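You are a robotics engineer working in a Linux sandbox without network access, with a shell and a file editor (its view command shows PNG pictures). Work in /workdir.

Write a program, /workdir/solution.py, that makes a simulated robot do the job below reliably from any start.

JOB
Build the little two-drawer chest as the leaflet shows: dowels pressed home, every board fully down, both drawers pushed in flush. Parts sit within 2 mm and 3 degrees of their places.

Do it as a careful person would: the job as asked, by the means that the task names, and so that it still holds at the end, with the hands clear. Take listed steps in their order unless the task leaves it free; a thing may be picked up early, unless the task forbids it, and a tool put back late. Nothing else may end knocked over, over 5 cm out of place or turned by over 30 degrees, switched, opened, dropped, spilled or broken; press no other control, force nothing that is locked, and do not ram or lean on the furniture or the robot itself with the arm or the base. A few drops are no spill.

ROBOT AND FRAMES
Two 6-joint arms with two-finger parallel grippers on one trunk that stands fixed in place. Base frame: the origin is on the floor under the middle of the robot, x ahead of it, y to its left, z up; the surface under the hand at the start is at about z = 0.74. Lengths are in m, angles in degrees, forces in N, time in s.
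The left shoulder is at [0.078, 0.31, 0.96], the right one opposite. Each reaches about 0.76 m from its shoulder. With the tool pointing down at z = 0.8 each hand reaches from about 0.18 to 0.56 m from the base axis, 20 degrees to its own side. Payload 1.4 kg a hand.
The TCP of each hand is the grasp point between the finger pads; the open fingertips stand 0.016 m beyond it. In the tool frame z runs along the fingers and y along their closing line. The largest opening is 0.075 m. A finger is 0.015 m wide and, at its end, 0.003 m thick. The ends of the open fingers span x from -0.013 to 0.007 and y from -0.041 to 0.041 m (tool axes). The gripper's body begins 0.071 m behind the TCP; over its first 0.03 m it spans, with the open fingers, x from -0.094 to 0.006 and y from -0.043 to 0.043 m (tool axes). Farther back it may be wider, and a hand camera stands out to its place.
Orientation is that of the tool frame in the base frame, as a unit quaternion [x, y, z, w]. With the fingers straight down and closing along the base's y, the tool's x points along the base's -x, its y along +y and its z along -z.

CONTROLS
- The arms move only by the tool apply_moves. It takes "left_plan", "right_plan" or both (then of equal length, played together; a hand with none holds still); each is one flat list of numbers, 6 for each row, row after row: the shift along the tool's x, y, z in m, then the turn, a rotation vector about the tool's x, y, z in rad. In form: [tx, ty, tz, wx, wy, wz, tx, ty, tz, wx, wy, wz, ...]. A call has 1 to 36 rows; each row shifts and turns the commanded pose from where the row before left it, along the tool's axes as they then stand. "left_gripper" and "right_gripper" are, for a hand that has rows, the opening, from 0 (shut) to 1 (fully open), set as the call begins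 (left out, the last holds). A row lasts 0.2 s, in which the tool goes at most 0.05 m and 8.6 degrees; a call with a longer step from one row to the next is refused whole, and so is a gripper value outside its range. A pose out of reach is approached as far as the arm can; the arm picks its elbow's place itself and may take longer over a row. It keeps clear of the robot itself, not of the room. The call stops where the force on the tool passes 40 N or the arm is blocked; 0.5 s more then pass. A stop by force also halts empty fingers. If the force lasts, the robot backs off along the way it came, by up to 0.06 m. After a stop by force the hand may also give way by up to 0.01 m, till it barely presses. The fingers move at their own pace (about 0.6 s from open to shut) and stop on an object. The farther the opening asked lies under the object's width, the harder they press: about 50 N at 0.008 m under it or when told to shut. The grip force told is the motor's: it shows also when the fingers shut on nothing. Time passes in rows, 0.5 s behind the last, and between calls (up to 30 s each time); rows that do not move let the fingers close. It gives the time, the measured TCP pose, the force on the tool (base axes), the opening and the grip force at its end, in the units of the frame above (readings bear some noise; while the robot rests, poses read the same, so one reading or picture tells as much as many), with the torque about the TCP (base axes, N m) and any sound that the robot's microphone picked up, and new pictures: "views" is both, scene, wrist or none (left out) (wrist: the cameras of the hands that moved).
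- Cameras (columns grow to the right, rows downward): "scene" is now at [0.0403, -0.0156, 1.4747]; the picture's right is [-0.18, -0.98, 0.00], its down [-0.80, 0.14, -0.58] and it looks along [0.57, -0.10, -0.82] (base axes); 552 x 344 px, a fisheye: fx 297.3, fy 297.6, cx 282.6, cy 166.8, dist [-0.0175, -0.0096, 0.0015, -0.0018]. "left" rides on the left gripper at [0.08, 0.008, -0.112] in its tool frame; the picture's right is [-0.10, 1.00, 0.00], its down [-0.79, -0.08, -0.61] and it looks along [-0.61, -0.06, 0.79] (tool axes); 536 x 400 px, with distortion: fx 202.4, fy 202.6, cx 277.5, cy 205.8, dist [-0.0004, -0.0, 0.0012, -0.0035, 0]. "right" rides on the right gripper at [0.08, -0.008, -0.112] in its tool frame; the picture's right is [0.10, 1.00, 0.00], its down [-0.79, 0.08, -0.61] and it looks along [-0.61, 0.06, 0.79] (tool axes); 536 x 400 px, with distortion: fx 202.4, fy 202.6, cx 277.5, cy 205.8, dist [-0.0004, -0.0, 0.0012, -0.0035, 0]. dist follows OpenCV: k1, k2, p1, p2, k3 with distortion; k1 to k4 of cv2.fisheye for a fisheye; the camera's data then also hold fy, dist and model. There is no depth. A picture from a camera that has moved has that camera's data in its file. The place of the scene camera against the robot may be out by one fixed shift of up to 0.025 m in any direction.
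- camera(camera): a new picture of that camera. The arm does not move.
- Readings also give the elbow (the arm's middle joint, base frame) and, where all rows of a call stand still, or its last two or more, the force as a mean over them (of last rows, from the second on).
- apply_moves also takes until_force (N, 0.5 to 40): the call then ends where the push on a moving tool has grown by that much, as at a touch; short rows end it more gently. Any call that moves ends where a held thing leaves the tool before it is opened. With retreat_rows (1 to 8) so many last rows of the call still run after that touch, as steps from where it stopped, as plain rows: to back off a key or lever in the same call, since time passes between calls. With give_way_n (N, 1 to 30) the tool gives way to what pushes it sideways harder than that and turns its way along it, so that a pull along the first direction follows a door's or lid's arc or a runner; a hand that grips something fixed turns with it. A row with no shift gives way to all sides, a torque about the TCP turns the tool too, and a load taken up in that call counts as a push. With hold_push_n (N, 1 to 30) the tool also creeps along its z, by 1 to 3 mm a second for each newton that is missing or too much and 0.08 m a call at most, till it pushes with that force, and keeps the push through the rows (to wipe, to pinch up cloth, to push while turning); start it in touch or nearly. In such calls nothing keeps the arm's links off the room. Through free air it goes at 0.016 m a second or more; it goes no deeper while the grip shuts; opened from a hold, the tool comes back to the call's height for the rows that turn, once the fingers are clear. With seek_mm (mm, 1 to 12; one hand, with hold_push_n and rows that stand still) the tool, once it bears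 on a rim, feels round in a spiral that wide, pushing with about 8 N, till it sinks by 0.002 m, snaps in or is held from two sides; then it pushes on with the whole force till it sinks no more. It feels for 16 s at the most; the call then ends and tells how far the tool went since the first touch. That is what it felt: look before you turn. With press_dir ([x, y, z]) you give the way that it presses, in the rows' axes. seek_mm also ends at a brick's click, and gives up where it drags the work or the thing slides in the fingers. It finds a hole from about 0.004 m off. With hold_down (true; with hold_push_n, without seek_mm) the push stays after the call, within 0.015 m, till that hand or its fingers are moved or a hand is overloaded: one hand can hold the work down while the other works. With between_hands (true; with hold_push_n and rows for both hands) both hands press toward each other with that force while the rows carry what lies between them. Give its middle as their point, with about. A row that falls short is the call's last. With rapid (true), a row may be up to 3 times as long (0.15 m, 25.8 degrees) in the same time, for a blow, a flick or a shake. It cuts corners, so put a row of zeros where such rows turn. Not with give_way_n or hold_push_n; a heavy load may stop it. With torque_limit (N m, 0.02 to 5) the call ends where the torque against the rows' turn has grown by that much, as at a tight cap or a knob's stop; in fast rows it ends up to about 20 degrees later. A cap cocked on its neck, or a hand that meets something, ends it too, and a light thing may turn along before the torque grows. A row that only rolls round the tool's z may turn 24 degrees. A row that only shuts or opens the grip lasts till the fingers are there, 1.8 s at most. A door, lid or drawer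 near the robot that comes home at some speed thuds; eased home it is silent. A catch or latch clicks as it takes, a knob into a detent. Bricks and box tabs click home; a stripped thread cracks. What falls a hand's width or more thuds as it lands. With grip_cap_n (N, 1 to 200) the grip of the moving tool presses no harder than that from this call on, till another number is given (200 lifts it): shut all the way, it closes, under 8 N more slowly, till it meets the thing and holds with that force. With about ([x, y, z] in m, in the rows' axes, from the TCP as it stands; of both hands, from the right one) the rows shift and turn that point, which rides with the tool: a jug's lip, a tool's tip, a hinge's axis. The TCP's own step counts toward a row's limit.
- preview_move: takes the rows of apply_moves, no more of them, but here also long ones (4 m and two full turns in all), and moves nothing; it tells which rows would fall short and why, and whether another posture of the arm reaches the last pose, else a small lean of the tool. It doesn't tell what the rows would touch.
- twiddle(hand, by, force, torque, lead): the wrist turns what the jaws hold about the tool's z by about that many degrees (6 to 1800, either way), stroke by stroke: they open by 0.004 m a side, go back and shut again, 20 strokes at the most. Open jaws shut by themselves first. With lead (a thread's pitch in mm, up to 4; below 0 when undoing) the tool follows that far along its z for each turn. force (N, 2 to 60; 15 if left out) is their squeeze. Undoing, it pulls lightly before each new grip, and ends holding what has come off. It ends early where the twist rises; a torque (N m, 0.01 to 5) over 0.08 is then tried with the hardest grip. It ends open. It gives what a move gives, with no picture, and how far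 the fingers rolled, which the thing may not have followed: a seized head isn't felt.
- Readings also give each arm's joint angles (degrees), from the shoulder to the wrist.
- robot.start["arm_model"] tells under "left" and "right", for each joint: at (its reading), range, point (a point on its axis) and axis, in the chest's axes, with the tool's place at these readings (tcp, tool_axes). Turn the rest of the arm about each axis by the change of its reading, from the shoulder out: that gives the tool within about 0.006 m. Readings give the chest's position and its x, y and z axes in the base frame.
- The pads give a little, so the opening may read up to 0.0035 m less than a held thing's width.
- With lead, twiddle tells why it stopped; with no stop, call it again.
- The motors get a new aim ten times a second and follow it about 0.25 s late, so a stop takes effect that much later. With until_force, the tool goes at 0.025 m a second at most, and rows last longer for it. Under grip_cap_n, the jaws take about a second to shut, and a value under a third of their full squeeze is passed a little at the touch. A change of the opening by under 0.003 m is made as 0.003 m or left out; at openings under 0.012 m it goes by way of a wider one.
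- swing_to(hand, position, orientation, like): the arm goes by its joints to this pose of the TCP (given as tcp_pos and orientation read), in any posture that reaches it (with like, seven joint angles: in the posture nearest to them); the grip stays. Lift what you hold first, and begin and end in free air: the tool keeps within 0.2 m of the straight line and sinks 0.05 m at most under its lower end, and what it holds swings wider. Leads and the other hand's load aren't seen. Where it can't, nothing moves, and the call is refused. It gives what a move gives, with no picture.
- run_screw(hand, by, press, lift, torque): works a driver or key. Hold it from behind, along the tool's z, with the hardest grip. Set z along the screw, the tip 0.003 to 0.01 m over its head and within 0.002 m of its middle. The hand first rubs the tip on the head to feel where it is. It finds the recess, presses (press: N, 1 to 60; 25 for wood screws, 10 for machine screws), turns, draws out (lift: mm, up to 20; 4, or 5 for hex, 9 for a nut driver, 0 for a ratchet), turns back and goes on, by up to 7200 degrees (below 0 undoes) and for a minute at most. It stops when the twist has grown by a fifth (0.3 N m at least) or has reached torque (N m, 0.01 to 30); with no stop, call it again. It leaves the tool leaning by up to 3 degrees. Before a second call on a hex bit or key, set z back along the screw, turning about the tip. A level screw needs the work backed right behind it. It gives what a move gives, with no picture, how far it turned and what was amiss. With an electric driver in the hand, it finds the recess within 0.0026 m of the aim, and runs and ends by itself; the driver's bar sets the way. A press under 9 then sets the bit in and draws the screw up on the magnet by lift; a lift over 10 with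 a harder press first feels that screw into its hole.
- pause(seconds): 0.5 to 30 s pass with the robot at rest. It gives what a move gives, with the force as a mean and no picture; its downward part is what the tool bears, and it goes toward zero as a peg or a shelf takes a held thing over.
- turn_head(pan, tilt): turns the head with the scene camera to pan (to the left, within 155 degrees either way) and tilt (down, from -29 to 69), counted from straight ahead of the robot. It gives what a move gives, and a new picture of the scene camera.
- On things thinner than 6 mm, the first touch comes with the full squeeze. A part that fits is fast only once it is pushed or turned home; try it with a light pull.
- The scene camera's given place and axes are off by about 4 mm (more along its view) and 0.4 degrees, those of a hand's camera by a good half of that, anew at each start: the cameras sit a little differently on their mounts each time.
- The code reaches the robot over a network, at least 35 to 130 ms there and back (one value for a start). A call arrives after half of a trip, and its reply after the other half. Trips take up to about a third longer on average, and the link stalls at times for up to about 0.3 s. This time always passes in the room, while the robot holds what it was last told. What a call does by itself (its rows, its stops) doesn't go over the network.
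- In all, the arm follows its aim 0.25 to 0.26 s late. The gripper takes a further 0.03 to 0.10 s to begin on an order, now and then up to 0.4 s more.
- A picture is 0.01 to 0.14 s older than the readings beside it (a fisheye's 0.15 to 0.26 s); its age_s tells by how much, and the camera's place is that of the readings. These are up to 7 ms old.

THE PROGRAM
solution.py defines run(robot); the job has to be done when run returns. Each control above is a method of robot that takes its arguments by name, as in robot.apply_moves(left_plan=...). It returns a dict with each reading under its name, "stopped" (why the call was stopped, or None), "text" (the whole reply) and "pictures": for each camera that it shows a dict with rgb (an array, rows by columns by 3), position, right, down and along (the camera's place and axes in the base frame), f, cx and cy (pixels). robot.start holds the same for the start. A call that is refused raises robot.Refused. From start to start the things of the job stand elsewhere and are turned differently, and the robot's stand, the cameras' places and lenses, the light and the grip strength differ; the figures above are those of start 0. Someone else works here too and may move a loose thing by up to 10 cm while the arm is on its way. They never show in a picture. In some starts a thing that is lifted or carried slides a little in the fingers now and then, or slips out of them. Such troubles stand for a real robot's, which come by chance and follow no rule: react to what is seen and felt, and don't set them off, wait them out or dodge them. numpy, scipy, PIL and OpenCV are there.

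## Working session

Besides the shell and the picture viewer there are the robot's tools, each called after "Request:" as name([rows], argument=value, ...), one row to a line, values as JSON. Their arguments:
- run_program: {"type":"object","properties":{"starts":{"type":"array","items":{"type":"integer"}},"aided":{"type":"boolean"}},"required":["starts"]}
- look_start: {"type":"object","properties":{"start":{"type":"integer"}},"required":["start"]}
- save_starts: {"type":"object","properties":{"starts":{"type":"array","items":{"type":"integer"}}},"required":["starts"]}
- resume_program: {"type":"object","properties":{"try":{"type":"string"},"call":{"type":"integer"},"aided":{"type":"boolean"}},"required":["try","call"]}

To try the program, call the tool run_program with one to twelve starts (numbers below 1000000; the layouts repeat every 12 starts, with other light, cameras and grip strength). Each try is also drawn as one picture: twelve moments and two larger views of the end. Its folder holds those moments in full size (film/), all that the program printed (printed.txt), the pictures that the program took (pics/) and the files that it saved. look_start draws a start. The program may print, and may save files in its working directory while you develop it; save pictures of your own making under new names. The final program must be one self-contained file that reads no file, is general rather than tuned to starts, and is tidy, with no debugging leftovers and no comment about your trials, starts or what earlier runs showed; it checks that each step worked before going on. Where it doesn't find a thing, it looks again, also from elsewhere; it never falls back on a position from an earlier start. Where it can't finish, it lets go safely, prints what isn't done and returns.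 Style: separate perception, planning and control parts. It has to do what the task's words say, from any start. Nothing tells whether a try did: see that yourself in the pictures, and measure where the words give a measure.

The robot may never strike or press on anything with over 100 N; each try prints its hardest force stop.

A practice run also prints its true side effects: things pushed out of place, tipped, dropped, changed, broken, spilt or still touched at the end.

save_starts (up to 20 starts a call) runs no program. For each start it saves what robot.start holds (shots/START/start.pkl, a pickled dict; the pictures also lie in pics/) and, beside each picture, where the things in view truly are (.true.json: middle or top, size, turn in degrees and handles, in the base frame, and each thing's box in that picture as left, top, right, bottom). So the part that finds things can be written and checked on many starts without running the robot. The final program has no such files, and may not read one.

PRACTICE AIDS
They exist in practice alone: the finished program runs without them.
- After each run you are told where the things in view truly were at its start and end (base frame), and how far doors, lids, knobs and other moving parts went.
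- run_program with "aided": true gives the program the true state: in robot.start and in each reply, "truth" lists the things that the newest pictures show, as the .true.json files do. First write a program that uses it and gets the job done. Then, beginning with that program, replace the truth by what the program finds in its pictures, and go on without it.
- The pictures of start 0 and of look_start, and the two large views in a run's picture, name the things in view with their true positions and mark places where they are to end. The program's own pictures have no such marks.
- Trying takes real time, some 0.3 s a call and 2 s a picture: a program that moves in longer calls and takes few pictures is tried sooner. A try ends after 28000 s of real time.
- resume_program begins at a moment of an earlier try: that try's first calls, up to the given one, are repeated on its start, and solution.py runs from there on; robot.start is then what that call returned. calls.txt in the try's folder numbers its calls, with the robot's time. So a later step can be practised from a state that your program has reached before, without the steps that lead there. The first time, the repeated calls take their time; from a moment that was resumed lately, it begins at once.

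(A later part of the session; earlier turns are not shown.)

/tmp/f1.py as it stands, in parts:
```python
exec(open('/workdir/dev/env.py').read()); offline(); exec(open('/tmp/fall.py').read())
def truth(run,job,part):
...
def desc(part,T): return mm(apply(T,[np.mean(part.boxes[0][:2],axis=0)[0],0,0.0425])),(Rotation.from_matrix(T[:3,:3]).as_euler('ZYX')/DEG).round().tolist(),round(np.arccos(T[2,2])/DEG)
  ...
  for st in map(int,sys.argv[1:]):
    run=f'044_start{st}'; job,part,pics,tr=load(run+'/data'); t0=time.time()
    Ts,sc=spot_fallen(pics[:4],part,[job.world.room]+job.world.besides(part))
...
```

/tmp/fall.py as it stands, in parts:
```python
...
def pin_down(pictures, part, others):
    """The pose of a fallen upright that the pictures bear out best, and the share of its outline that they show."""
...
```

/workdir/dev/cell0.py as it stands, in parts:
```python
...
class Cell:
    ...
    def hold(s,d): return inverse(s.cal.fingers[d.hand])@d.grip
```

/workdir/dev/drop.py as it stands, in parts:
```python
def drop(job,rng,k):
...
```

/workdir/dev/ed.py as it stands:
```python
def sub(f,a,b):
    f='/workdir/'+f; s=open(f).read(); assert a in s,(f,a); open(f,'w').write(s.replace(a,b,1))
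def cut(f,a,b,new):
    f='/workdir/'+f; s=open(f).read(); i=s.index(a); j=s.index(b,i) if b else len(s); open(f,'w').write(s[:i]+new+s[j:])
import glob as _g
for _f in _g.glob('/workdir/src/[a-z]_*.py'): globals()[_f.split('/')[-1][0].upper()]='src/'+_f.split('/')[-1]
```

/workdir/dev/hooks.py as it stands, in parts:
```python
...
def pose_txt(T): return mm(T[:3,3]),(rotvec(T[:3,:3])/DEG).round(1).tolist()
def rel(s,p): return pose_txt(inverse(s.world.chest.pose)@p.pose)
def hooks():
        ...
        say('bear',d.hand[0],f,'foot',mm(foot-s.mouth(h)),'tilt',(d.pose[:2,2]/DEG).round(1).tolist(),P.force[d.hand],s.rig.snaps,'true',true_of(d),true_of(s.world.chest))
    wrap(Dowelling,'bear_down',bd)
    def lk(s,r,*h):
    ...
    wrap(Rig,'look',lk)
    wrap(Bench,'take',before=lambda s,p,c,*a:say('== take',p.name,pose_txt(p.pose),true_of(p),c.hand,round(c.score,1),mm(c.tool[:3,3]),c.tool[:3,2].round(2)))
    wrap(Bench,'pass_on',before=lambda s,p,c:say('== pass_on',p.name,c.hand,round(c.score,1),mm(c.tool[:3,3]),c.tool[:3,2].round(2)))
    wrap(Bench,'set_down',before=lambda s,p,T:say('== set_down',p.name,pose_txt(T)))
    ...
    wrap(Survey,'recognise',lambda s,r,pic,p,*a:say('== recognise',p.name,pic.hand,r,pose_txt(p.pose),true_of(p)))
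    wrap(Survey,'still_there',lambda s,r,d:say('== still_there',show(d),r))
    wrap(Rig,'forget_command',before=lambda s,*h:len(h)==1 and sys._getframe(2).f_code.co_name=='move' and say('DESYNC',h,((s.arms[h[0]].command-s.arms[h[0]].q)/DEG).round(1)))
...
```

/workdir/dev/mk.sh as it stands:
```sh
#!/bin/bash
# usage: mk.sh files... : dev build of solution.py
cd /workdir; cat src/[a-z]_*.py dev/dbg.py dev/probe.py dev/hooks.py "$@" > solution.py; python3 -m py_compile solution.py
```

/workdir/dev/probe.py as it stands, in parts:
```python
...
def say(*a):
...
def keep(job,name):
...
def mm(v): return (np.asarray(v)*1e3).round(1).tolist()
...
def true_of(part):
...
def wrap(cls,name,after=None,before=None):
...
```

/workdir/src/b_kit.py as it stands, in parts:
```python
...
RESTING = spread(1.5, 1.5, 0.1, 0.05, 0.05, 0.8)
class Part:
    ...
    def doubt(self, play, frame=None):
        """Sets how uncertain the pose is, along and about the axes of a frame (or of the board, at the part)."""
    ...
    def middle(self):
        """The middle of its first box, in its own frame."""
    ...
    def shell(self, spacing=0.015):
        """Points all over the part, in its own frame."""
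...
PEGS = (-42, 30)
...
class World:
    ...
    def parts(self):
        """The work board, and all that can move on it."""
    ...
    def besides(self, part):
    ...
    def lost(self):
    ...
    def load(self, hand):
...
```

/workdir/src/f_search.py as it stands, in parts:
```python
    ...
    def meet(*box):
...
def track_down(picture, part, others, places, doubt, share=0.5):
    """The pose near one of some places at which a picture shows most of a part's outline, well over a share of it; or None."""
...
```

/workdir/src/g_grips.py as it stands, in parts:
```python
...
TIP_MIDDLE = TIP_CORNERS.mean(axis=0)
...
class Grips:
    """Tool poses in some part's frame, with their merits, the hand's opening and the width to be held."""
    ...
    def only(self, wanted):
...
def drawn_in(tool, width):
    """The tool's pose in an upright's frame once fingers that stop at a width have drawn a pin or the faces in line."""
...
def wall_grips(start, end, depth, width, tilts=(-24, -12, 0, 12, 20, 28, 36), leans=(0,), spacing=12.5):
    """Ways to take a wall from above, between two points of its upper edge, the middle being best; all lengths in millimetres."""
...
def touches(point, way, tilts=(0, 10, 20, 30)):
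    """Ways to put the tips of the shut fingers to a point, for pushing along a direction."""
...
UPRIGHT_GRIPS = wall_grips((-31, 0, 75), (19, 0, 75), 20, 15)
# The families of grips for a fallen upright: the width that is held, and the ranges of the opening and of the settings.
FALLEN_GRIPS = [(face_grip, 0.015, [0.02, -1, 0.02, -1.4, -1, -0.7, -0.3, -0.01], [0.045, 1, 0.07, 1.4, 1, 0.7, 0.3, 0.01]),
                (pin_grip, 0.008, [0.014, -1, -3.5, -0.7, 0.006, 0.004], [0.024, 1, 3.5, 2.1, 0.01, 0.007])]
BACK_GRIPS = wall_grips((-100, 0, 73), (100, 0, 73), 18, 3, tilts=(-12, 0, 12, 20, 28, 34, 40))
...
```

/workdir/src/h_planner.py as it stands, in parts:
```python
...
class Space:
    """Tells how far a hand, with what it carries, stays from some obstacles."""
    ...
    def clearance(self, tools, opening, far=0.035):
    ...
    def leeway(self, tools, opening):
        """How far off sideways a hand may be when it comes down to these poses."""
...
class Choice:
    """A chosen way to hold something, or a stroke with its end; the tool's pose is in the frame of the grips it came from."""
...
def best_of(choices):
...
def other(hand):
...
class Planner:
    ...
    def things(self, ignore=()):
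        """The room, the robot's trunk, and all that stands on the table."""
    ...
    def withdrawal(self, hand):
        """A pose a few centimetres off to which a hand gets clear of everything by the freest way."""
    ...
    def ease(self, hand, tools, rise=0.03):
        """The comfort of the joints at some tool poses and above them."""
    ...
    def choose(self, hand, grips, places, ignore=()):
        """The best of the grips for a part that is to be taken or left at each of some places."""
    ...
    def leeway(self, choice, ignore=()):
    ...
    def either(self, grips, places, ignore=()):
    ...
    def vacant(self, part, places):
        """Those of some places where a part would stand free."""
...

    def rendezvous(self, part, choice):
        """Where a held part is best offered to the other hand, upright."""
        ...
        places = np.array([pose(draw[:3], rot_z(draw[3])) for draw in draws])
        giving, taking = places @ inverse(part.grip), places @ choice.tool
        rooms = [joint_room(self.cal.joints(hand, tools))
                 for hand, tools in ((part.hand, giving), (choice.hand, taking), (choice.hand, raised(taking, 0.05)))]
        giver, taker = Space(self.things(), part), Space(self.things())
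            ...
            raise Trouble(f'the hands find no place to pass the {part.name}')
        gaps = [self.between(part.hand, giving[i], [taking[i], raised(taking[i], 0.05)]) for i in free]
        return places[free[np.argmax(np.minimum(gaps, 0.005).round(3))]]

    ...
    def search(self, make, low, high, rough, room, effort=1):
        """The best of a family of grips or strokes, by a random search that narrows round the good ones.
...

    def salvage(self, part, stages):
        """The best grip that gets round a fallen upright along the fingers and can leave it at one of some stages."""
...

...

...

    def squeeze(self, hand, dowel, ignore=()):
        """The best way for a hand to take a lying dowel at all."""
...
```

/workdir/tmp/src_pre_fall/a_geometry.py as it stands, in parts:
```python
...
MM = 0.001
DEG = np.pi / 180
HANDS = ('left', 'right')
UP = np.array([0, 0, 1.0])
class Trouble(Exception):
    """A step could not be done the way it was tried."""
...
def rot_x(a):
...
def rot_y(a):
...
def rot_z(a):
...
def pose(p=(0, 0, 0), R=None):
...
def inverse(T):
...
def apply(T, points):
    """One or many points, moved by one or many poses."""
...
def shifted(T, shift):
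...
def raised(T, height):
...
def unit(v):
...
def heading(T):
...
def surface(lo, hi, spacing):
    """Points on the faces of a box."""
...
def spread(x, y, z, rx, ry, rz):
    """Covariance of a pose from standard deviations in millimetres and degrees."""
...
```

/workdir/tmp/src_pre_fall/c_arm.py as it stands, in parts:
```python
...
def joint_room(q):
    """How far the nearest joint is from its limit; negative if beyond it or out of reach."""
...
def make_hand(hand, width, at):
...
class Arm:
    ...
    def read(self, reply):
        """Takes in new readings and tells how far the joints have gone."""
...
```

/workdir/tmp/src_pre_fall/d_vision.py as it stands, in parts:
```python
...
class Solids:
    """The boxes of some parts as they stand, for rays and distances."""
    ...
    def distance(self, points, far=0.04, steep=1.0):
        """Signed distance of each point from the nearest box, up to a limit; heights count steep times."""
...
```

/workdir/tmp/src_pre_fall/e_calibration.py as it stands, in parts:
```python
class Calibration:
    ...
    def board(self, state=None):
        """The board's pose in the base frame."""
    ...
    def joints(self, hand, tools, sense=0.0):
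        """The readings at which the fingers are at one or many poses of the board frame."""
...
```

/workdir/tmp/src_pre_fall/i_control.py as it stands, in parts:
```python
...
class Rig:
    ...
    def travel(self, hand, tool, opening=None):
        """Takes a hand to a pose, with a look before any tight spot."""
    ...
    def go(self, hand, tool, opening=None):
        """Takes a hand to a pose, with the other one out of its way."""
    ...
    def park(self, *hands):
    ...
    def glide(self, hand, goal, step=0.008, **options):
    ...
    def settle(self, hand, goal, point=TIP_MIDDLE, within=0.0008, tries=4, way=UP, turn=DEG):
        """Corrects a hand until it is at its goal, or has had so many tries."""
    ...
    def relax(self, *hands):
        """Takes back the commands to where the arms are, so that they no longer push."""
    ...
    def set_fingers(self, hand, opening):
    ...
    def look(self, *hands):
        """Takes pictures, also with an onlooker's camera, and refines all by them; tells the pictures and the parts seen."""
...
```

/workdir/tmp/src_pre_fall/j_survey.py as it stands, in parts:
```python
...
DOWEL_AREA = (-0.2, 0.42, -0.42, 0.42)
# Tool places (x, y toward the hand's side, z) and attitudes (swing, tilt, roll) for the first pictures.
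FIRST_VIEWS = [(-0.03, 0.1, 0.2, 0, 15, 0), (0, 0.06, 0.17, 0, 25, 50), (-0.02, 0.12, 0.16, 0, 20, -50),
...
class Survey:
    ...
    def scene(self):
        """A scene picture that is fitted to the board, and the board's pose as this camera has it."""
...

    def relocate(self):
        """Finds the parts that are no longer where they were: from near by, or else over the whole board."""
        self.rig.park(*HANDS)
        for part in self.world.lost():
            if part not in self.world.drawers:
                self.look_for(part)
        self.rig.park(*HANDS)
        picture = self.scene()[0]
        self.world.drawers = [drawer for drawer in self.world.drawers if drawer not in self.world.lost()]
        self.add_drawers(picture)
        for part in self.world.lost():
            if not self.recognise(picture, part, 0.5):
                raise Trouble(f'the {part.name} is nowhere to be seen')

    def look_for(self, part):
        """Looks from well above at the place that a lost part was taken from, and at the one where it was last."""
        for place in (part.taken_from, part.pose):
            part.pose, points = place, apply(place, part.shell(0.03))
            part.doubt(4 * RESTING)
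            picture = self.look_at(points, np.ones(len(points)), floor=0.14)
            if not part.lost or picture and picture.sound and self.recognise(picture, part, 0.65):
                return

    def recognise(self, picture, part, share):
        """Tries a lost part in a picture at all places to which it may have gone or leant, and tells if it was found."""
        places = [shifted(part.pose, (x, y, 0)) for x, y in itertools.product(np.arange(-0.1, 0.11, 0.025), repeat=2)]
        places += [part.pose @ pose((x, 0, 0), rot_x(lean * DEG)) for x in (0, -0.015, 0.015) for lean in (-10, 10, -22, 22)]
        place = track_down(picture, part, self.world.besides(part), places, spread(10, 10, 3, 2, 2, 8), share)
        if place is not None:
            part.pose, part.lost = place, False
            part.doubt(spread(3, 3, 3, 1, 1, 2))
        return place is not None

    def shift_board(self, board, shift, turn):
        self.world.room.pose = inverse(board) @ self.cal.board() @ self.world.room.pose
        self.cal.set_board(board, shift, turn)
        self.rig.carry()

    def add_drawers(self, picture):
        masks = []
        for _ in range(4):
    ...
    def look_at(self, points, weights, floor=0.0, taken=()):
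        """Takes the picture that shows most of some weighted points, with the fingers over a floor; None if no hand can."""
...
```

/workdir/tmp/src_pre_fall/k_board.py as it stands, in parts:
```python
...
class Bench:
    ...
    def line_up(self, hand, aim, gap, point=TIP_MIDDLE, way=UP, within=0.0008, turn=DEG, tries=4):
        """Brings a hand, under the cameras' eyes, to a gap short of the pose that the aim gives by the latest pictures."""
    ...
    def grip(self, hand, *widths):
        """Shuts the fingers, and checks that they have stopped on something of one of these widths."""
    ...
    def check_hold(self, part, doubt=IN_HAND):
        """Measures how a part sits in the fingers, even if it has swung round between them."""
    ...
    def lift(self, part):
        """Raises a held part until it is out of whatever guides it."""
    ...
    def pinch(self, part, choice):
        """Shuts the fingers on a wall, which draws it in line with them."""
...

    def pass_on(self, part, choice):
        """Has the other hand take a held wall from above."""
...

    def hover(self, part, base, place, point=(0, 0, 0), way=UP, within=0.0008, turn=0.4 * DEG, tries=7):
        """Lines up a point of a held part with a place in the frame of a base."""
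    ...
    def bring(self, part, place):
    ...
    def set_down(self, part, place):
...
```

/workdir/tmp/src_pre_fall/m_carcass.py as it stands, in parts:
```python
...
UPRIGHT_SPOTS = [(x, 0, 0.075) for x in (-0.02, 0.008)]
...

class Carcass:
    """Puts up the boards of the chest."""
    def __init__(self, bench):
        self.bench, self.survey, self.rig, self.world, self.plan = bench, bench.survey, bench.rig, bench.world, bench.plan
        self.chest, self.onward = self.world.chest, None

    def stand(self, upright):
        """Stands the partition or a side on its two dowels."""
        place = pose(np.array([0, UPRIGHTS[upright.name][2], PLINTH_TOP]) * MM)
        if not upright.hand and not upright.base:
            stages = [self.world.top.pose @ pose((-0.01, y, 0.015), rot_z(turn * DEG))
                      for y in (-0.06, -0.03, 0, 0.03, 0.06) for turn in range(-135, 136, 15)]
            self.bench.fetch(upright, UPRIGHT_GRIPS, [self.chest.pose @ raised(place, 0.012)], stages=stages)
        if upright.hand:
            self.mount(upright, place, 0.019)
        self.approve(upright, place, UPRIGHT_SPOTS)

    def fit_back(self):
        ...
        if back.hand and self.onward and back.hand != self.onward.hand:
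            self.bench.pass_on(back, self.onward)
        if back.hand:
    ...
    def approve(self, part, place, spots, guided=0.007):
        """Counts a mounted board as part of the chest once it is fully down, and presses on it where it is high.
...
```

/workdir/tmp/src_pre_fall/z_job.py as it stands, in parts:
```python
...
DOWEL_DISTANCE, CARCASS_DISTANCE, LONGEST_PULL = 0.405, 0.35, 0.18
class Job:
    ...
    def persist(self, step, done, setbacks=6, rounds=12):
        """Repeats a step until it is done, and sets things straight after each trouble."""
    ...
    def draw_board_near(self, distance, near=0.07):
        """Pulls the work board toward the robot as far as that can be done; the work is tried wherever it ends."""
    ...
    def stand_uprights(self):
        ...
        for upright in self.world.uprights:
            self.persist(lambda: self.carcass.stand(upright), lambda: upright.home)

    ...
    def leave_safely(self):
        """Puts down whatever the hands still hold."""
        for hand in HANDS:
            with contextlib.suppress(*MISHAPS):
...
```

```bash
cd /workdir; cat > /tmp/e3.py <<'EOF'
exec(open('/workdir/dev/ed.py').read()); Z='src/z_job.py'
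cut(H,"    def salvage(","    def squeeze(",'''    def salvage(self, part):
        """The best grip that gets round a fallen upright by moving along the fingers; the tool's pose is in its frame."""
        space, choices = Space(self.things()), []

        def make(family, settings):
            tool, merit = family(part, settings[1:])
            return [part.pose @ tool @ pose((0, 0, -gap)) for gap in (0, 0.007, 0.016, 0.03, 0.06)], settings[0], 0.004, merit

        def room(tools, openings):
            clear = space.clearance(tools, openings, 0.012) - [0, 0, 0, 0, 0.004]
            return np.where(clear > 0.0003, clear + 0.0007, clear - 0.0015)

        for hand, (family, low, high) in itertools.product(HANDS, FALLEN_GRIPS):
            choice = self.search(functools.partial(make, family), low, high,
                                 lambda tools: self.ease(hand, tools[:, [0, -1]]).sum(axis=1), room, 3)
            if choice:
                choices.append(Choice(choice.score, hand, inverse(part.pose) @ choice.tool, choice.opening))
        return best_of(choices)

    def shove(self, part):
        """The stroke along a fallen upright's length that soonest brings one of its pins into the open."""
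        around, own, choices = Solids(self.things([part])), Space([part]), []
        lengths, (lo, hi, _) = np.arange(0.025, 0.15, 0.01), part.boxes[0]
        for side, end in ((1, lo[0]), (-1, hi[0])):
            way = unit(side * part.pose[:3, 0] * [1, 1, 0])
            places = np.array([shifted(part.pose, length * way) for length in lengths])
            rooms = around.distance(apply(raised(places, 0.018), [(x * MM, 0, 0.085) for x in PEGS]), 0.018).max(axis=1)
            free = around.distance(apply(raised(places, 0.004), part.shell())).min(axis=1) > -0.004
            free &= np.all(np.abs(apply(places, part.middle())[:, :2]) < [0.125, 0.31], axis=1)
            gains = np.where(np.minimum.accumulate(free), 6 * rooms / 0.018 - lengths / 0.04, -4)
            stroke = np.array([-0.008, min(lengths[gains.argmax()], 0.05)])[:, None] * way
            grips = touches(apply(part.pose, [end, 0, hi[2] / 2]) - 0.003 * UP, way)
            grips = grips.only(own.leeway(shifted(grips.tools, stroke[0]), 0.0) > 0.003)
            push = self.either(grips, [pose(shift) for shift in stroke], [part])
            if push.hand:
                start, end = (shifted(push.tool, shift) for shift in stroke)
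                choices.append(Choice(push.score + gains.max(), push.hand, start, end=end))
        return best_of(choices)

''')
cut(H,"    def rendezvous(","        giving, taking =",'''    def second_grip(self, part):
        """The other hand's best grip on the upper edge of a held upright, from which the two hands can meet."""
        grips, giver = PASSING_GRIPS, Space([make_hand(part.hand, 0.03, inverse(part.grip))])
        gaps = np.min([giver.clearance(raised(grips.tools, up), 0.035, 0.02) for up in (0, 0.025, 0.05)], axis=0)
        for i in np.argsort(-grips.merits - 500 * gaps)[:24:3]:
            choice = Choice(0, other(part.hand), grips.tools[i], grips.opening, grips.width)
            with contextlib.suppress(Trouble):
                return choice, self.rendezvous(part, choice, 80 * DEG)
        raise Trouble(f'the hands find no way to pass the {part.name}')

    def rendezvous(self, part, choice, lean=0.0):
        """Where a held part is best offered to the other hand, upright or leaning by up to an angle."""
        low, high = [-0.15, -0.25, 0.04, -np.pi, -lean / 2, -lean], [0.15, 0.25, 0.16 + 0.06 * lean, np.pi, lean / 2, lean]
        draws = self.random.uniform(low, high, (12000 if lean else 4000, 6))
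        places = np.array([pose(draw[:3], rot_z(draw[3]) @ rot_y(draw[4]) @ rot_x(draw[5])) for draw in draws])
''')
sub(H,'''        giving, taking = places @ inverse(part.grip), places @ choice.tool
        rooms = [joint_room(self.cal.joints(hand, tools))
                 for hand, tools in ((part.hand, giving), (choice.hand, taking), (choice.hand, raised(taking, 0.05)))]''',
'''        giving, taking, coming = (places @ tool for tool in (inverse(part.grip), choice.tool, raised(choice.tool, 0.05)))
        rooms = [joint_room(self.cal.joints(hand, tools))
                 for hand, tools in ((part.hand, giving), (choice.hand, taking), (choice.hand, coming))]''')
sub(H,"[taking[i], raised(taking[i], 0.05)])","[taking[i], coming[i]])")
sub(G,'''# The families of grips for a fallen upright: the width that is held, and the ranges of the opening and of the settings.
FALLEN_GRIPS = [(face_grip, 0.015, ''','''PASSING_GRIPS = wall_grips((-55, 0, 75), (45, 0, 75), 20, 15)
# The families of grips for a fallen upright, with the ranges of the opening and of their settings.
FALLEN_GRIPS = [(face_grip, ''')
sub(G,"(pin_grip, 0.008, ","(pin_grip, ")
cut(K,"    def pass_on(","    def hover(",'''    def pass_on(self, part, choice, place):
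        """Has the other hand take a held wall over its upper edge, at a place."""
        giver, taker = part.hand, choice.hand
        self.bring(part, place)
        self.rig.travel(taker, part.pose @ raised(choice.tool, 0.05), choice.opening + 0.006)
        for gap in (0.028, 0.028, 0):
            self.rig.look(*HANDS)
            self.rig.settle(taker, part.pose @ raised(choice.tool, gap), within=0.0015, tries=3)
        self.pinch(part, choice)
        self.rig.set_fingers(giver, choice.opening + 0.006)
        self.rig.glide(giver, self.plan.withdrawal(giver))
        self.rig.park(giver)
        self.check_hold(part)

''')
sub(M,"self.bench.pass_on(back, self.onward)","self.bench.pass_on(back, self.onward, self.plan.rendezvous(back, self.onward))")
sub(M,'''        if not upright.hand and not upright.base:
            stages = [self.world.top.pose @ pose((-0.01, y, 0.015), rot_z(turn * DEG))
                      for y in (-0.06, -0.03, 0, 0.03, 0.06) for turn in range(-135, 136, 15)]
            self.bench''','''        stages = [self.world.top.pose @ pose((-0.01, y, 0.015), rot_z(turn * DEG))
                  for y in (-0.06, -0.03, 0, 0.03, 0.06) for turn in range(-135, 136, 15)]
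        if upright.fallen:
            return self.righting.advance(upright, stages)
        if not upright.hand and not upright.base:
            self.bench''')
sub(M,"        self.approve(upright, place, UPRIGHT_SPOTS)","        return self.approve(upright, place, UPRIGHT_SPOTS)")
sub(M,"self.chest, self.onward = self.world.chest, None","self.chest, self.onward, self.righting = self.world.chest, None, Righting(bench)")
sub(M,"class Carcass:",'''class Righting:
    """Sets a fallen upright on its foot again."""

    def __init__(self, bench):
        self.bench, self.rig, self.plan = bench, bench.rig, bench.plan

    def advance(self, part, stages):
        """Does the next thing toward the upright standing on one of some stages."""
        if part.hand:
            return self.put_down(part, stages)
        choice = self.plan.salvage(part)
        try:
            return self.pick_up(part, choice) if choice else self.shove(part)
        finally:
            part.lost = not part.hand

    def pick_up(self, part, choice):
        hand, way = choice.hand, -(part.pose @ choice.tool)[:3, 2]
        self.rig.go(hand, shifted(part.pose @ choice.tool, 0.06 * way), choice.opening)
        self.rig.look(hand)
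        for gap in (0.035, 0.015):
            self.bench.line_up(hand, lambda: part.pose @ choice.tool, gap, way=way)
        self.rig.glide(hand, part.pose @ choice.tool, 0.004)
        self.rig.settle(hand, part.pose @ choice.tool, within=0.001, tries=2, way=0 * UP)
        self.rig.look(hand)
        width = self.bench.grip(hand, 0.008, 0.015, 0.02, 0.025)
        part.hand, part.grip = hand, inverse(drawn_in(inverse(part.pose) @ self.rig.tool(hand), width))
        self.bench.lift(part)
        self.bench.check_hold(part, spread(3, 3, 3, 5, 5, 5))

    def shove(self, part):
        """Pushes on one end, but not against anything that holds it back."""
        stroke = self.plan.shove(part)
        if not stroke:
            raise Trouble(f'no hand can get at the fallen {part.name}')
        hand, way = stroke.hand, unit((stroke.end - stroke.tool)[:3, 3])
        self.rig.go(hand, raised(stroke.tool, 0.04), 0.0)
        self.bench.line_up(hand, lambda: stroke.tool, 0.015, within=0.0015)
        for tool in np.linspace(stroke.tool, stroke.end, 6):
            self.rig.glide(hand, tool, 0.005)
            if (tool - self.rig.tool(hand))[:3, 3] @ way > 0.008:
                break
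        self.rig.relax(hand)
        self.rig.glide(hand, shifted(self.rig.tool(hand), 0.04 * UP - 0.01 * way))
        part.pose = shifted(part.pose, (tool - stroke.tool)[:3, 3])

    def put_down(self, part, stages):
        """Stands the held upright on a stage; if the hand cannot turn it so far, the other one takes it first."""
        tools = [(stage @ inverse(part.grip), 0) for stage in self.plan.vacant(part, stages)]
        choice = self.plan.choose(part.hand, Grips(0.03, tools), [np.eye(4)])
        if choice.score > -2.5:
            self.bench.set_down(part, choice.tool @ part.grip)
        else:
            self.bench.pass_on(part, *self.plan.second_grip(part))


class Carcass:''')
# survey
cut(J,"    def relocate(self):","    def shift_board(",'''    def relocate(self):
        """Finds the parts that are no longer where they were: from near by, or else over the whole board."""
        self.rig.park(*HANDS)
        for part in self.world.lost():
            if part in self.world.uprights:
                self.find_upright(part)
            elif part not in self.world.drawers:
                self.look_for(part)
        self.rig.park(*HANDS)
        picture = self.scene()[0]
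        self.world.drawers = [drawer for drawer in self.world.drawers if drawer not in self.world.lost()]
        self.add_drawers(picture)
        for part in self.world.lost():
            if part in self.world.uprights or not self.recognise(picture, part, 0.5):
                raise Trouble(f'the {part.name} is nowhere to be seen')

    def find_upright(self, part):
        """Finds a lost upright, standing or fallen, from the scene camera and from three sides."""
        last, part.pose = part.pose, OUT_OF_SIGHT
        points = apply(pose(last[:3, 3] * [1, 1, 0], rot_z(heading(last))), FALLING_ROOM)
        try:
            self.rig.park(*HANDS)
            pictures = [self.scene()[0]]
            pictures[0].solids = Solids(self.world.parts())
            for _ in range(5):
                picture = self.look_at(points, np.ones(len(points)), 0.14, pictures) if len(pictures) < 4 else None
                pictures += [picture] if picture and picture.sound else []
        finally:
            part.pose = last
        place, share = pin_down(pictures, part, [self.world.room, *self.world.besides(part)])
        if share > 0.6:
            part.pose, part.lost, part.fallen, part.base = place, False, place[2, 2] < np.cos(7 * DEG), None
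            part.doubt(spread(1, 1, 1, 1, 1, 1), place @ pose(part.middle()))

    def look_for(self, part):
        """Looks from well above at the place that a lost part was taken from, and at the one where it was last."""
        for place in (part.taken_from, part.pose):
            part.pose, points = place, apply(place, part.shell(0.03))
            part.doubt(4 * RESTING)
            picture = self.look_at(points, np.ones(len(points)), floor=0.14)
            if not part.lost or picture and picture.sound and self.recognise(picture, part, 0.65):
                return

    def recognise(self, picture, part, share):
        """Tries a lost part in a picture at all places to which it may have gone or leant, and tells if it was found."""
        places = [shifted(part.pose, (x, y, 0)) for x, y in itertools.product(np.arange(-0.1, 0.11, 0.025), repeat=2)]
        places += [part.pose @ pose((x, 0, 0), rot_x(lean * DEG)) for x in (0, -0.015, 0.015) for lean in (-10, 10, -22, 22)]
        place = track_down(picture, part, self.world.besides(part), places, spread(10, 10, 3, 2, 2, 8), share)
        if place is not None:
            part.pose, part.lost = place, False
            part.doubt(spread(3, 3, 3, 1, 1, 2))
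        return place is not None

''')
sub(J,"# Tool places (x","""OUT_OF_SIGHT = pose((0, 0, -1))
FALLING_ROOM = surface(np.array([-0.08, -0.06, 0.02]), np.array([0.08, 0.06, 0.06]), 0.03)
# Tool places (x""")
sub(Z,"lambda: upright.home)","lambda: upright.home, 8, 24)")
sub(Z,'''        """Puts down whatever the hands still hold."""
''','''        """Gives up on the lost parts, and puts down whatever the hands still hold."""
        for part in self.world.lost():
            part.lost = part.edges = False
''')
sub('dev/hooks.py',"before=lambda s,p,c:say('== pass_on'","before=lambda s,p,c,T:say('== pass_on',pose_txt(T)")
sub('dev/hooks.py',"    wrap(Survey,'still_there'","""    wrap(Survey,'find_upright',lambda s,r,p:say('== found',p.name,not p.lost,desc(p,p.pose),true_of(p)))
    wrap(Planner,'salvage',lambda s,c,p:say('== salvage',c and (c.hand,round(c.score,1),mm(c.opening),'tip',mm(apply(c.tool,TIP_MIDDLE)),c.tool[:3,2].round(2).tolist(),(p.pose@c.tool)[:3,2].round(2).tolist())))
    wrap(Planner,'shove',lambda s,c,p:say('== shove',c and (c.hand,round(c.score,1),mm(apply(c.tool,TIP_MIDDLE)),mm(apply(c.end,TIP_MIDDLE)),c.tool[:3,2].round(2).tolist())))
    wrap(Righting,'pick_up',lambda s,r,p,c:say('== picked',desc(p,p.pose),true_of(p),'tip',mm(apply(inverse(p.grip),TIP_MIDDLE)),p.grip[2,:3].round(2).tolist()))
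    wrap(Survey,'still_there'""")
sub('dev/hooks.py',"def rel(","def desc(part,T): return mm(apply(T,[part.middle()[0],0,0.0425])),(Rotation.from_matrix(T[:3,:3]).as_euler('ZYX')/DEG).round().tolist(),round(np.arccos(min(T[2,2],1))/DEG)\ndef rel(")
EOF
python3 /tmp/e3.py; cat > /tmp/s6.py <<'EOF'
__name__='x'; exec(open('/tmp/f1.py').read().replace("exec(open('/tmp/fall.py').read())","pass"))
for st in map(int,sys.argv[1:]):
    run=f'044_start{st}'; job,part,pics,tr=load(run+'/data'); t0=time.time(); w=job.world; pl=job.rig.plan
    T,share=pin_down(pics[:4],part,[w.room]+w.besides(part)); part.pose=T
    print(st,part.name,desc(part,part.pose),round(share,2),'was',desc(part,np.load(f'/tmp/T{st}.npy')),round(time.time()-t0))
    t0=time.time(); c=pl.salvage(part); s=pl.shove(part)
    print('    shove',s.hand,round(s.score,1),s.hand and (mm(apply(s.tool,TIP_MIDDLE)),mm(apply(s.end,TIP_MIDDLE)),s.tool[:3,2].round(2)))
    if c:
        T=c.tool; print('    grip',c.hand,round(c.score,1),'open',mm(c.opening),'tip',mm(apply(T,TIP_MIDDLE)),'z',T[:3,2].round(2),'world z',(part.pose@T)[:3,2].round(2),'clear',mm(Space(pl.things()).clearance(part.pose@T,c.opening)),round(time.time()-t0,1))
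        part.hand=c.hand; part.grip=inverse(drawn_in(T,0.008 if apply(T,TIP_MIDDLE)[2]>0.074 else 0.015))
        stages=[w.top.pose@pose((-0.01,y,0.015),rot_z(t*DEG)) for y in (-0.06,-0.03,0,0.03,0.06) for t in range(-135,136,15)]
        d=pl.choose(part.hand,Grips(0.03,[(S@inverse(part.grip),0) for S in pl.vacant(part,stages)]),[np.eye(4)]); t0=time.time()
        try:
            g,place=pl.second_grip(part); print('    down',round(d.score,1),'pass',mm(apply(g.tool,TIP_MIDDLE)),g.tool[:3,0].round(2),desc(part,place),[(pl.cal.joints(h,place@T)/DEG).round().tolist() for h,T in ((part.hand,inverse(part.grip)),(g.hand,g.tool))],round(time.time()-t0,1))
        except Trouble as e: print('    down',round(d.score,1),e)
EOF
(python3 /tmp/s6.py 1008 1009 1010 1011 1012 1013 > /tmp/o1 2>&1 &) ; python3 /tmp/s6.py 1014 1015 1016 1017 1018 1019 >/tmp/o2 2>&1; sleep 10; cat /tmp/o1 /tmp/o2
```

```text
1008 left side ([-31.9, 191.0, 23.1], [-17.0, -0.0, 90.0], 90) 0.94 was ([-31.9, 190.9, 23.1], [-17.0, -0.0, 90.0], 90) 10
    shove left -1.5 ([-104.2, 217.9, 19.5], [-72.6, 208.5, 19.5], array([ 0.  , -0.5 , -0.87]))
    grip left -5.4 open 14.1 tip [-41.3, -5.0, 81.9] z [ 0.14 -0.99 -0.  ] world z [ 0.14 -0.04 -0.99] clear 0.9 9.3
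    down -inf pass [7.5, 0.0, 55.0] [-1.  0.  0.] ([80.8, 6.0, 267.4], [-5.0, -23.0, 51.0], 54) [[-44.0, 2.0, 103.0, 24.0, 9.0, 49.0], [26.0, 16.0, 91.0, 23.0, -31.0, 32.0]] 0.6
1009 partition ([-25.3, 181.4, 23.1], [-2.0, 0.0, -90.0], 90) 0.8 was ([-25.3, 181.4, 23.0], [-2.0, 0.0, -90.0], 90) 6
    shove left -2.6 ([47.5, 174.1, 19.7], [14.5, 175.1, 19.7], array([ 0.  ,  0.5 , -0.87]))
1010 right side ([7.2, 261.3, 54.1], [-0.0, -0.0, -18.0], 18) 0.96 was ([7.2, 261.1, 54.4], [-0.0, -0.0, -18.0], 18) 6
    shove left -0.4 ([-71.4, 260.1, 46.0], [-38.4, 259.9, 46.0], array([ 0.3 ,  0.17, -0.94]))
    grip left -1.7 open 45.0 tip [-0.4, 8.3, 49.5] z [ 0.03  0.03 -1.  ] world z [ 0.03 -0.29 -0.96] clear 4.5 5.4
    down 0.0 pass [-55.0, 0.0, 55.0] [-0.88  0.   -0.47] ([-132.1, 86.1, 118.4], [87.0, -6.0, 5.0], 8) [[-1.0, -18.0, 139.0, 62.0, -9.0, -85.0], [68.0, 45.0, 66.0, 38.0, -16.0, -13.0]] 0.4
1011 left side ([-28.9, 238.2, 23.1], [-14.0, -0.0, 91.0], 91) 0.87 was ([-28.9, 238.2, 23.1], [-14.0, -0.0, 91.0], 91) 7
    shove left -1.6 ([48.6, 223.9, 20.5], [16.6, 232.0, 20.5], array([ 0.  ,  0.5 , -0.87]))
    grip left -3.6 open 21.2 tip [-42.0, -6.2, 82.0] z [-0.01 -0.96 -0.27] world z [ 0.07  0.27 -0.96] clear 1.5 8.9
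    down -300.0 pass [32.5, 0.0, 55.0] [-0.91  0.    0.41] ([40.9, 52.8, 226.2], [-28.0, -31.0, 63.0], 67) [[-44.0, -11.0, 121.0, 34.0, 4.0, 77.0], [32.0, 21.0, 93.0, 17.0, -34.0, 38.0]] 0.4
1012 right side ([-6.5, 144.7, 48.7], [-10.0, 5.0, 22.0], 23) 0.88 was ([-6.6, 144.7, 48.5], [-10.0, 5.0, 22.0], 23) 8
    shove left -0.3 ([-81.2, 159.9, 47.4], [-48.7, 154.1, 47.4], array([ 0.33, -0.09, -0.94]))
    grip left -1.7 open 39.6 tip [0.0, -4.5, 50.7] z [ 0.   -0.02 -1.  ] world z [-0.02  0.37 -0.93] clear 7.7 10.5
    down 0.0 pass [-55.0, 0.0, 55.0] [-0.81  0.   -0.59] ([117.7, -66.8, 164.4], [-23.0, -22.0, 17.0], 27) [[-29.0, 29.0, 79.0, 51.0, -18.0, -7.0], [63.0, 48.0, 64.0, 35.0, 54.0, 70.0]] 0.5
1013 right side ([5.5, 143.9, 48.5], [-12.0, 7.0, 31.0], 31) 0.95 was ([5.5, 143.9, 48.4], [-12.0, 7.0, 31.0], 31) 5
    shove left 0.0 ([-68.0, 162.8, 48.9], [-35.7, 155.7, 48.9], array([ 0.33, -0.09, -0.94]))
    grip left -1.7 open 45.0 tip [0.1, -2.6, 51.7] z [ 0.   -0.01 -1.  ] world z [ 0.01  0.51 -0.86] clear 12.1 9.4
    down 0.0 pass [-55.0, 0.0, 55.0] [-0.81  0.   -0.59] ([109.9, 17.2, 210.8], [2.0, -24.0, 5.0], 25) [[-23.0, 21.0, 79.0, 57.0, -16.0, -22.0], [65.0, 41.0, 68.0, 27.0, 50.0, 47.0]] 0.4
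1014 right side ([12.9, 253.0, 45.2], [0.0, -0.0, -36.0], 36) 0.89 was ([12.9, 253.1, 45.2], [0.0, -0.0, -36.0], 36) 10
    shove left 1.2 ([-64.2, 249.9, 37.7], [-31.2, 249.9, 37.7], array([ 0.48,  0.13, -0.87]))
    grip left -4.1 open 24.2 tip [60.0, 0.8, 47.8] z [-0.08  0.01 -1.  ] world z [-0.07 -0.57 -0.82] clear 1.5 8.8
    down 0.0 pass [-55.0, 0.0, 55.0] [-0.81  0.   -0.59] ([71.3, 212.4, 213.6], [92.0, -30.0, -47.0], 54) [[-22.0, -14.0, 125.0, 25.0, -33.0, -85.0], [50.0, 24.0, 124.0, -46.0, -3.0, -34.0]] 0.5
1015 partition ([-14.3, 205.0, 46.3], [-0.0, -0.0, -34.0], 34) 0.89 was ([-14.2, 205.0, 46.2], [-0.0, -0.0, -34.0], 34) 5
    shove left -1.3 ([-84.7, 202.1, 38.8], [-51.7, 202.1, 38.8], array([ 0.17,  0.04, -0.98]))
    grip left -4.6 open 24.0 tip [-41.5, 4.0, 80.9] z [ 0.09  0.82 -0.57] world z [ 0.1   0.35 -0.93] clear 1.0 7.2
    down -121.0 pass [45.0, 0.0, 55.0] [ 0.81 -0.   -0.59] ([92.4, -3.4, 136.2], [-140.0, 15.0, -16.0], 21) [[-15.0, 10.0, 109.0, 21.0, 15.0, 38.0], [47.0, 30.0, 100.0, -5.0, -8.0, 12.0]] 0.5
1016 left side ([-7.6, 279.0, 32.8], [7.0, 2.0, -73.0], 73) 0.76 was ([-7.6, 279.2, 32.7], [7.0, 2.0, -73.0], 73) 6
    shove left -2.7 ([-82.7, 264.5, 31.0], [-25.1, 271.8, 31.0], array([ 0.33,  0.09, -0.94]))
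1017 left side ([-14.3, 279.2, 42.4], [0.0, -0.0, 0.0], 0) 0.97 was ([-14.3, 279.2, 42.5], [0.0, -0.0, -0.0], 0) 6
    shove left -2.6 ([67.2, 279.3, 34.4], [34.2, 279.3, 34.4], array([ 0.  , -0.34, -0.94]))
    grip left -1.7 open 30.6 tip [0.1, -5.4, 53.8] z [-0. -0. -1.] world z [ 0. -0. -1.] clear 1.6 7.3
    down 0.0 pass [-42.5, 0.0, 55.0] [-0.81  0.   -0.59] ([56.5, 228.3, 198.5], [90.0, -10.0, -45.0], 46) [[13.0, -20.0, 139.0, 15.0, 1.0, -73.0], [65.0, 50.0, 62.0, 4.0, 12.0, -43.0]] 0.6
1018 left side ([26.3, 285.5, 31.6], [0.0, -0.0, -69.0], 69) 0.86 was ([26.3, 285.5, 31.6], [0.0, -0.0, -69.0], 69) 9
    shove left -0.7 ([-50.8, 280.7, 26.7], [7.2, 280.7, 26.7], array([ 0.48,  0.13, -0.87]))
1019 partition ([19.8, 160.3, 43.4], [-6.0, 15.0, 58.0], 60) 0.94 was ([19.7, 160.4, 43.3], [-6.0, 15.0, 58.0], 60) 5
    shove left 1.4 ([-47.5, 172.0, 53.3], [-14.7, 168.4, 53.3], array([ 0.5 ,  0.  , -0.87]))
    grip right -1.7 open 27.9 tip [-6.7, 2.7, 52.1] z [ 0.01 -0.01 -1.  ] world z [-0.04  0.86 -0.52] clear 3.0 10.5
    down 0.0 pass [-55.0, 0.0, 55.0] [-0.81  0.   -0.59] ([74.7, -56.3, 160.9], [10.0, -28.0, -2.0], 28) [[29.0, 19.0, 95.0, 39.0, 10.0, 17.0], [-67.0, 43.0, 75.0, 32.0, -60.0, -63.0]] 0.4
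```

```bash
cd /workdir; python3 - <<'EOF'
exec(open('/workdir/dev/ed.py').read())
sub(H,"space.clearance(tools, openings, 0.012) - [0,","space.clearance(tools, openings, 0.016) - [0,")
sub(H,"[0.15, 0.25, 0.16 + 0.06 * lean, np.pi,","[0.15, 0.25, 0.16, np.pi,")
EOF
cat > dev/y8.py <<'EOF'
def seed_of(robot): return int(abs(robot.start['pictures']['scene']['f'])*1e4)%100000+int(robot.start['pictures']['left']['rgb'].sum())%1000
def trial(job):
    rng=np.random.default_rng(seed_of(P.robot)); job.draw_board_near(CARCASS_DISTANCE)
    part=drop(job,rng,int(rng.integers(3))); keep(job,'dropped'); right(job,part)
def right(job,part):
    job.persist(lambda:part.fallen and job.carcass.stand(part),lambda:not(part.fallen or part.lost or part.hand),8,24)
    say('== stands',desc(part,part.pose),true_of(part)); print('STANDS',part.name,true_of(part))
def run(robot): stages(robot,[trial])
EOF
dev/mk.sh dev/drop.py dev/y8.py; awk 'length>130{print FILENAME": "FNR}' src/*.py
```

```text
src/g_grips.py: 134
```

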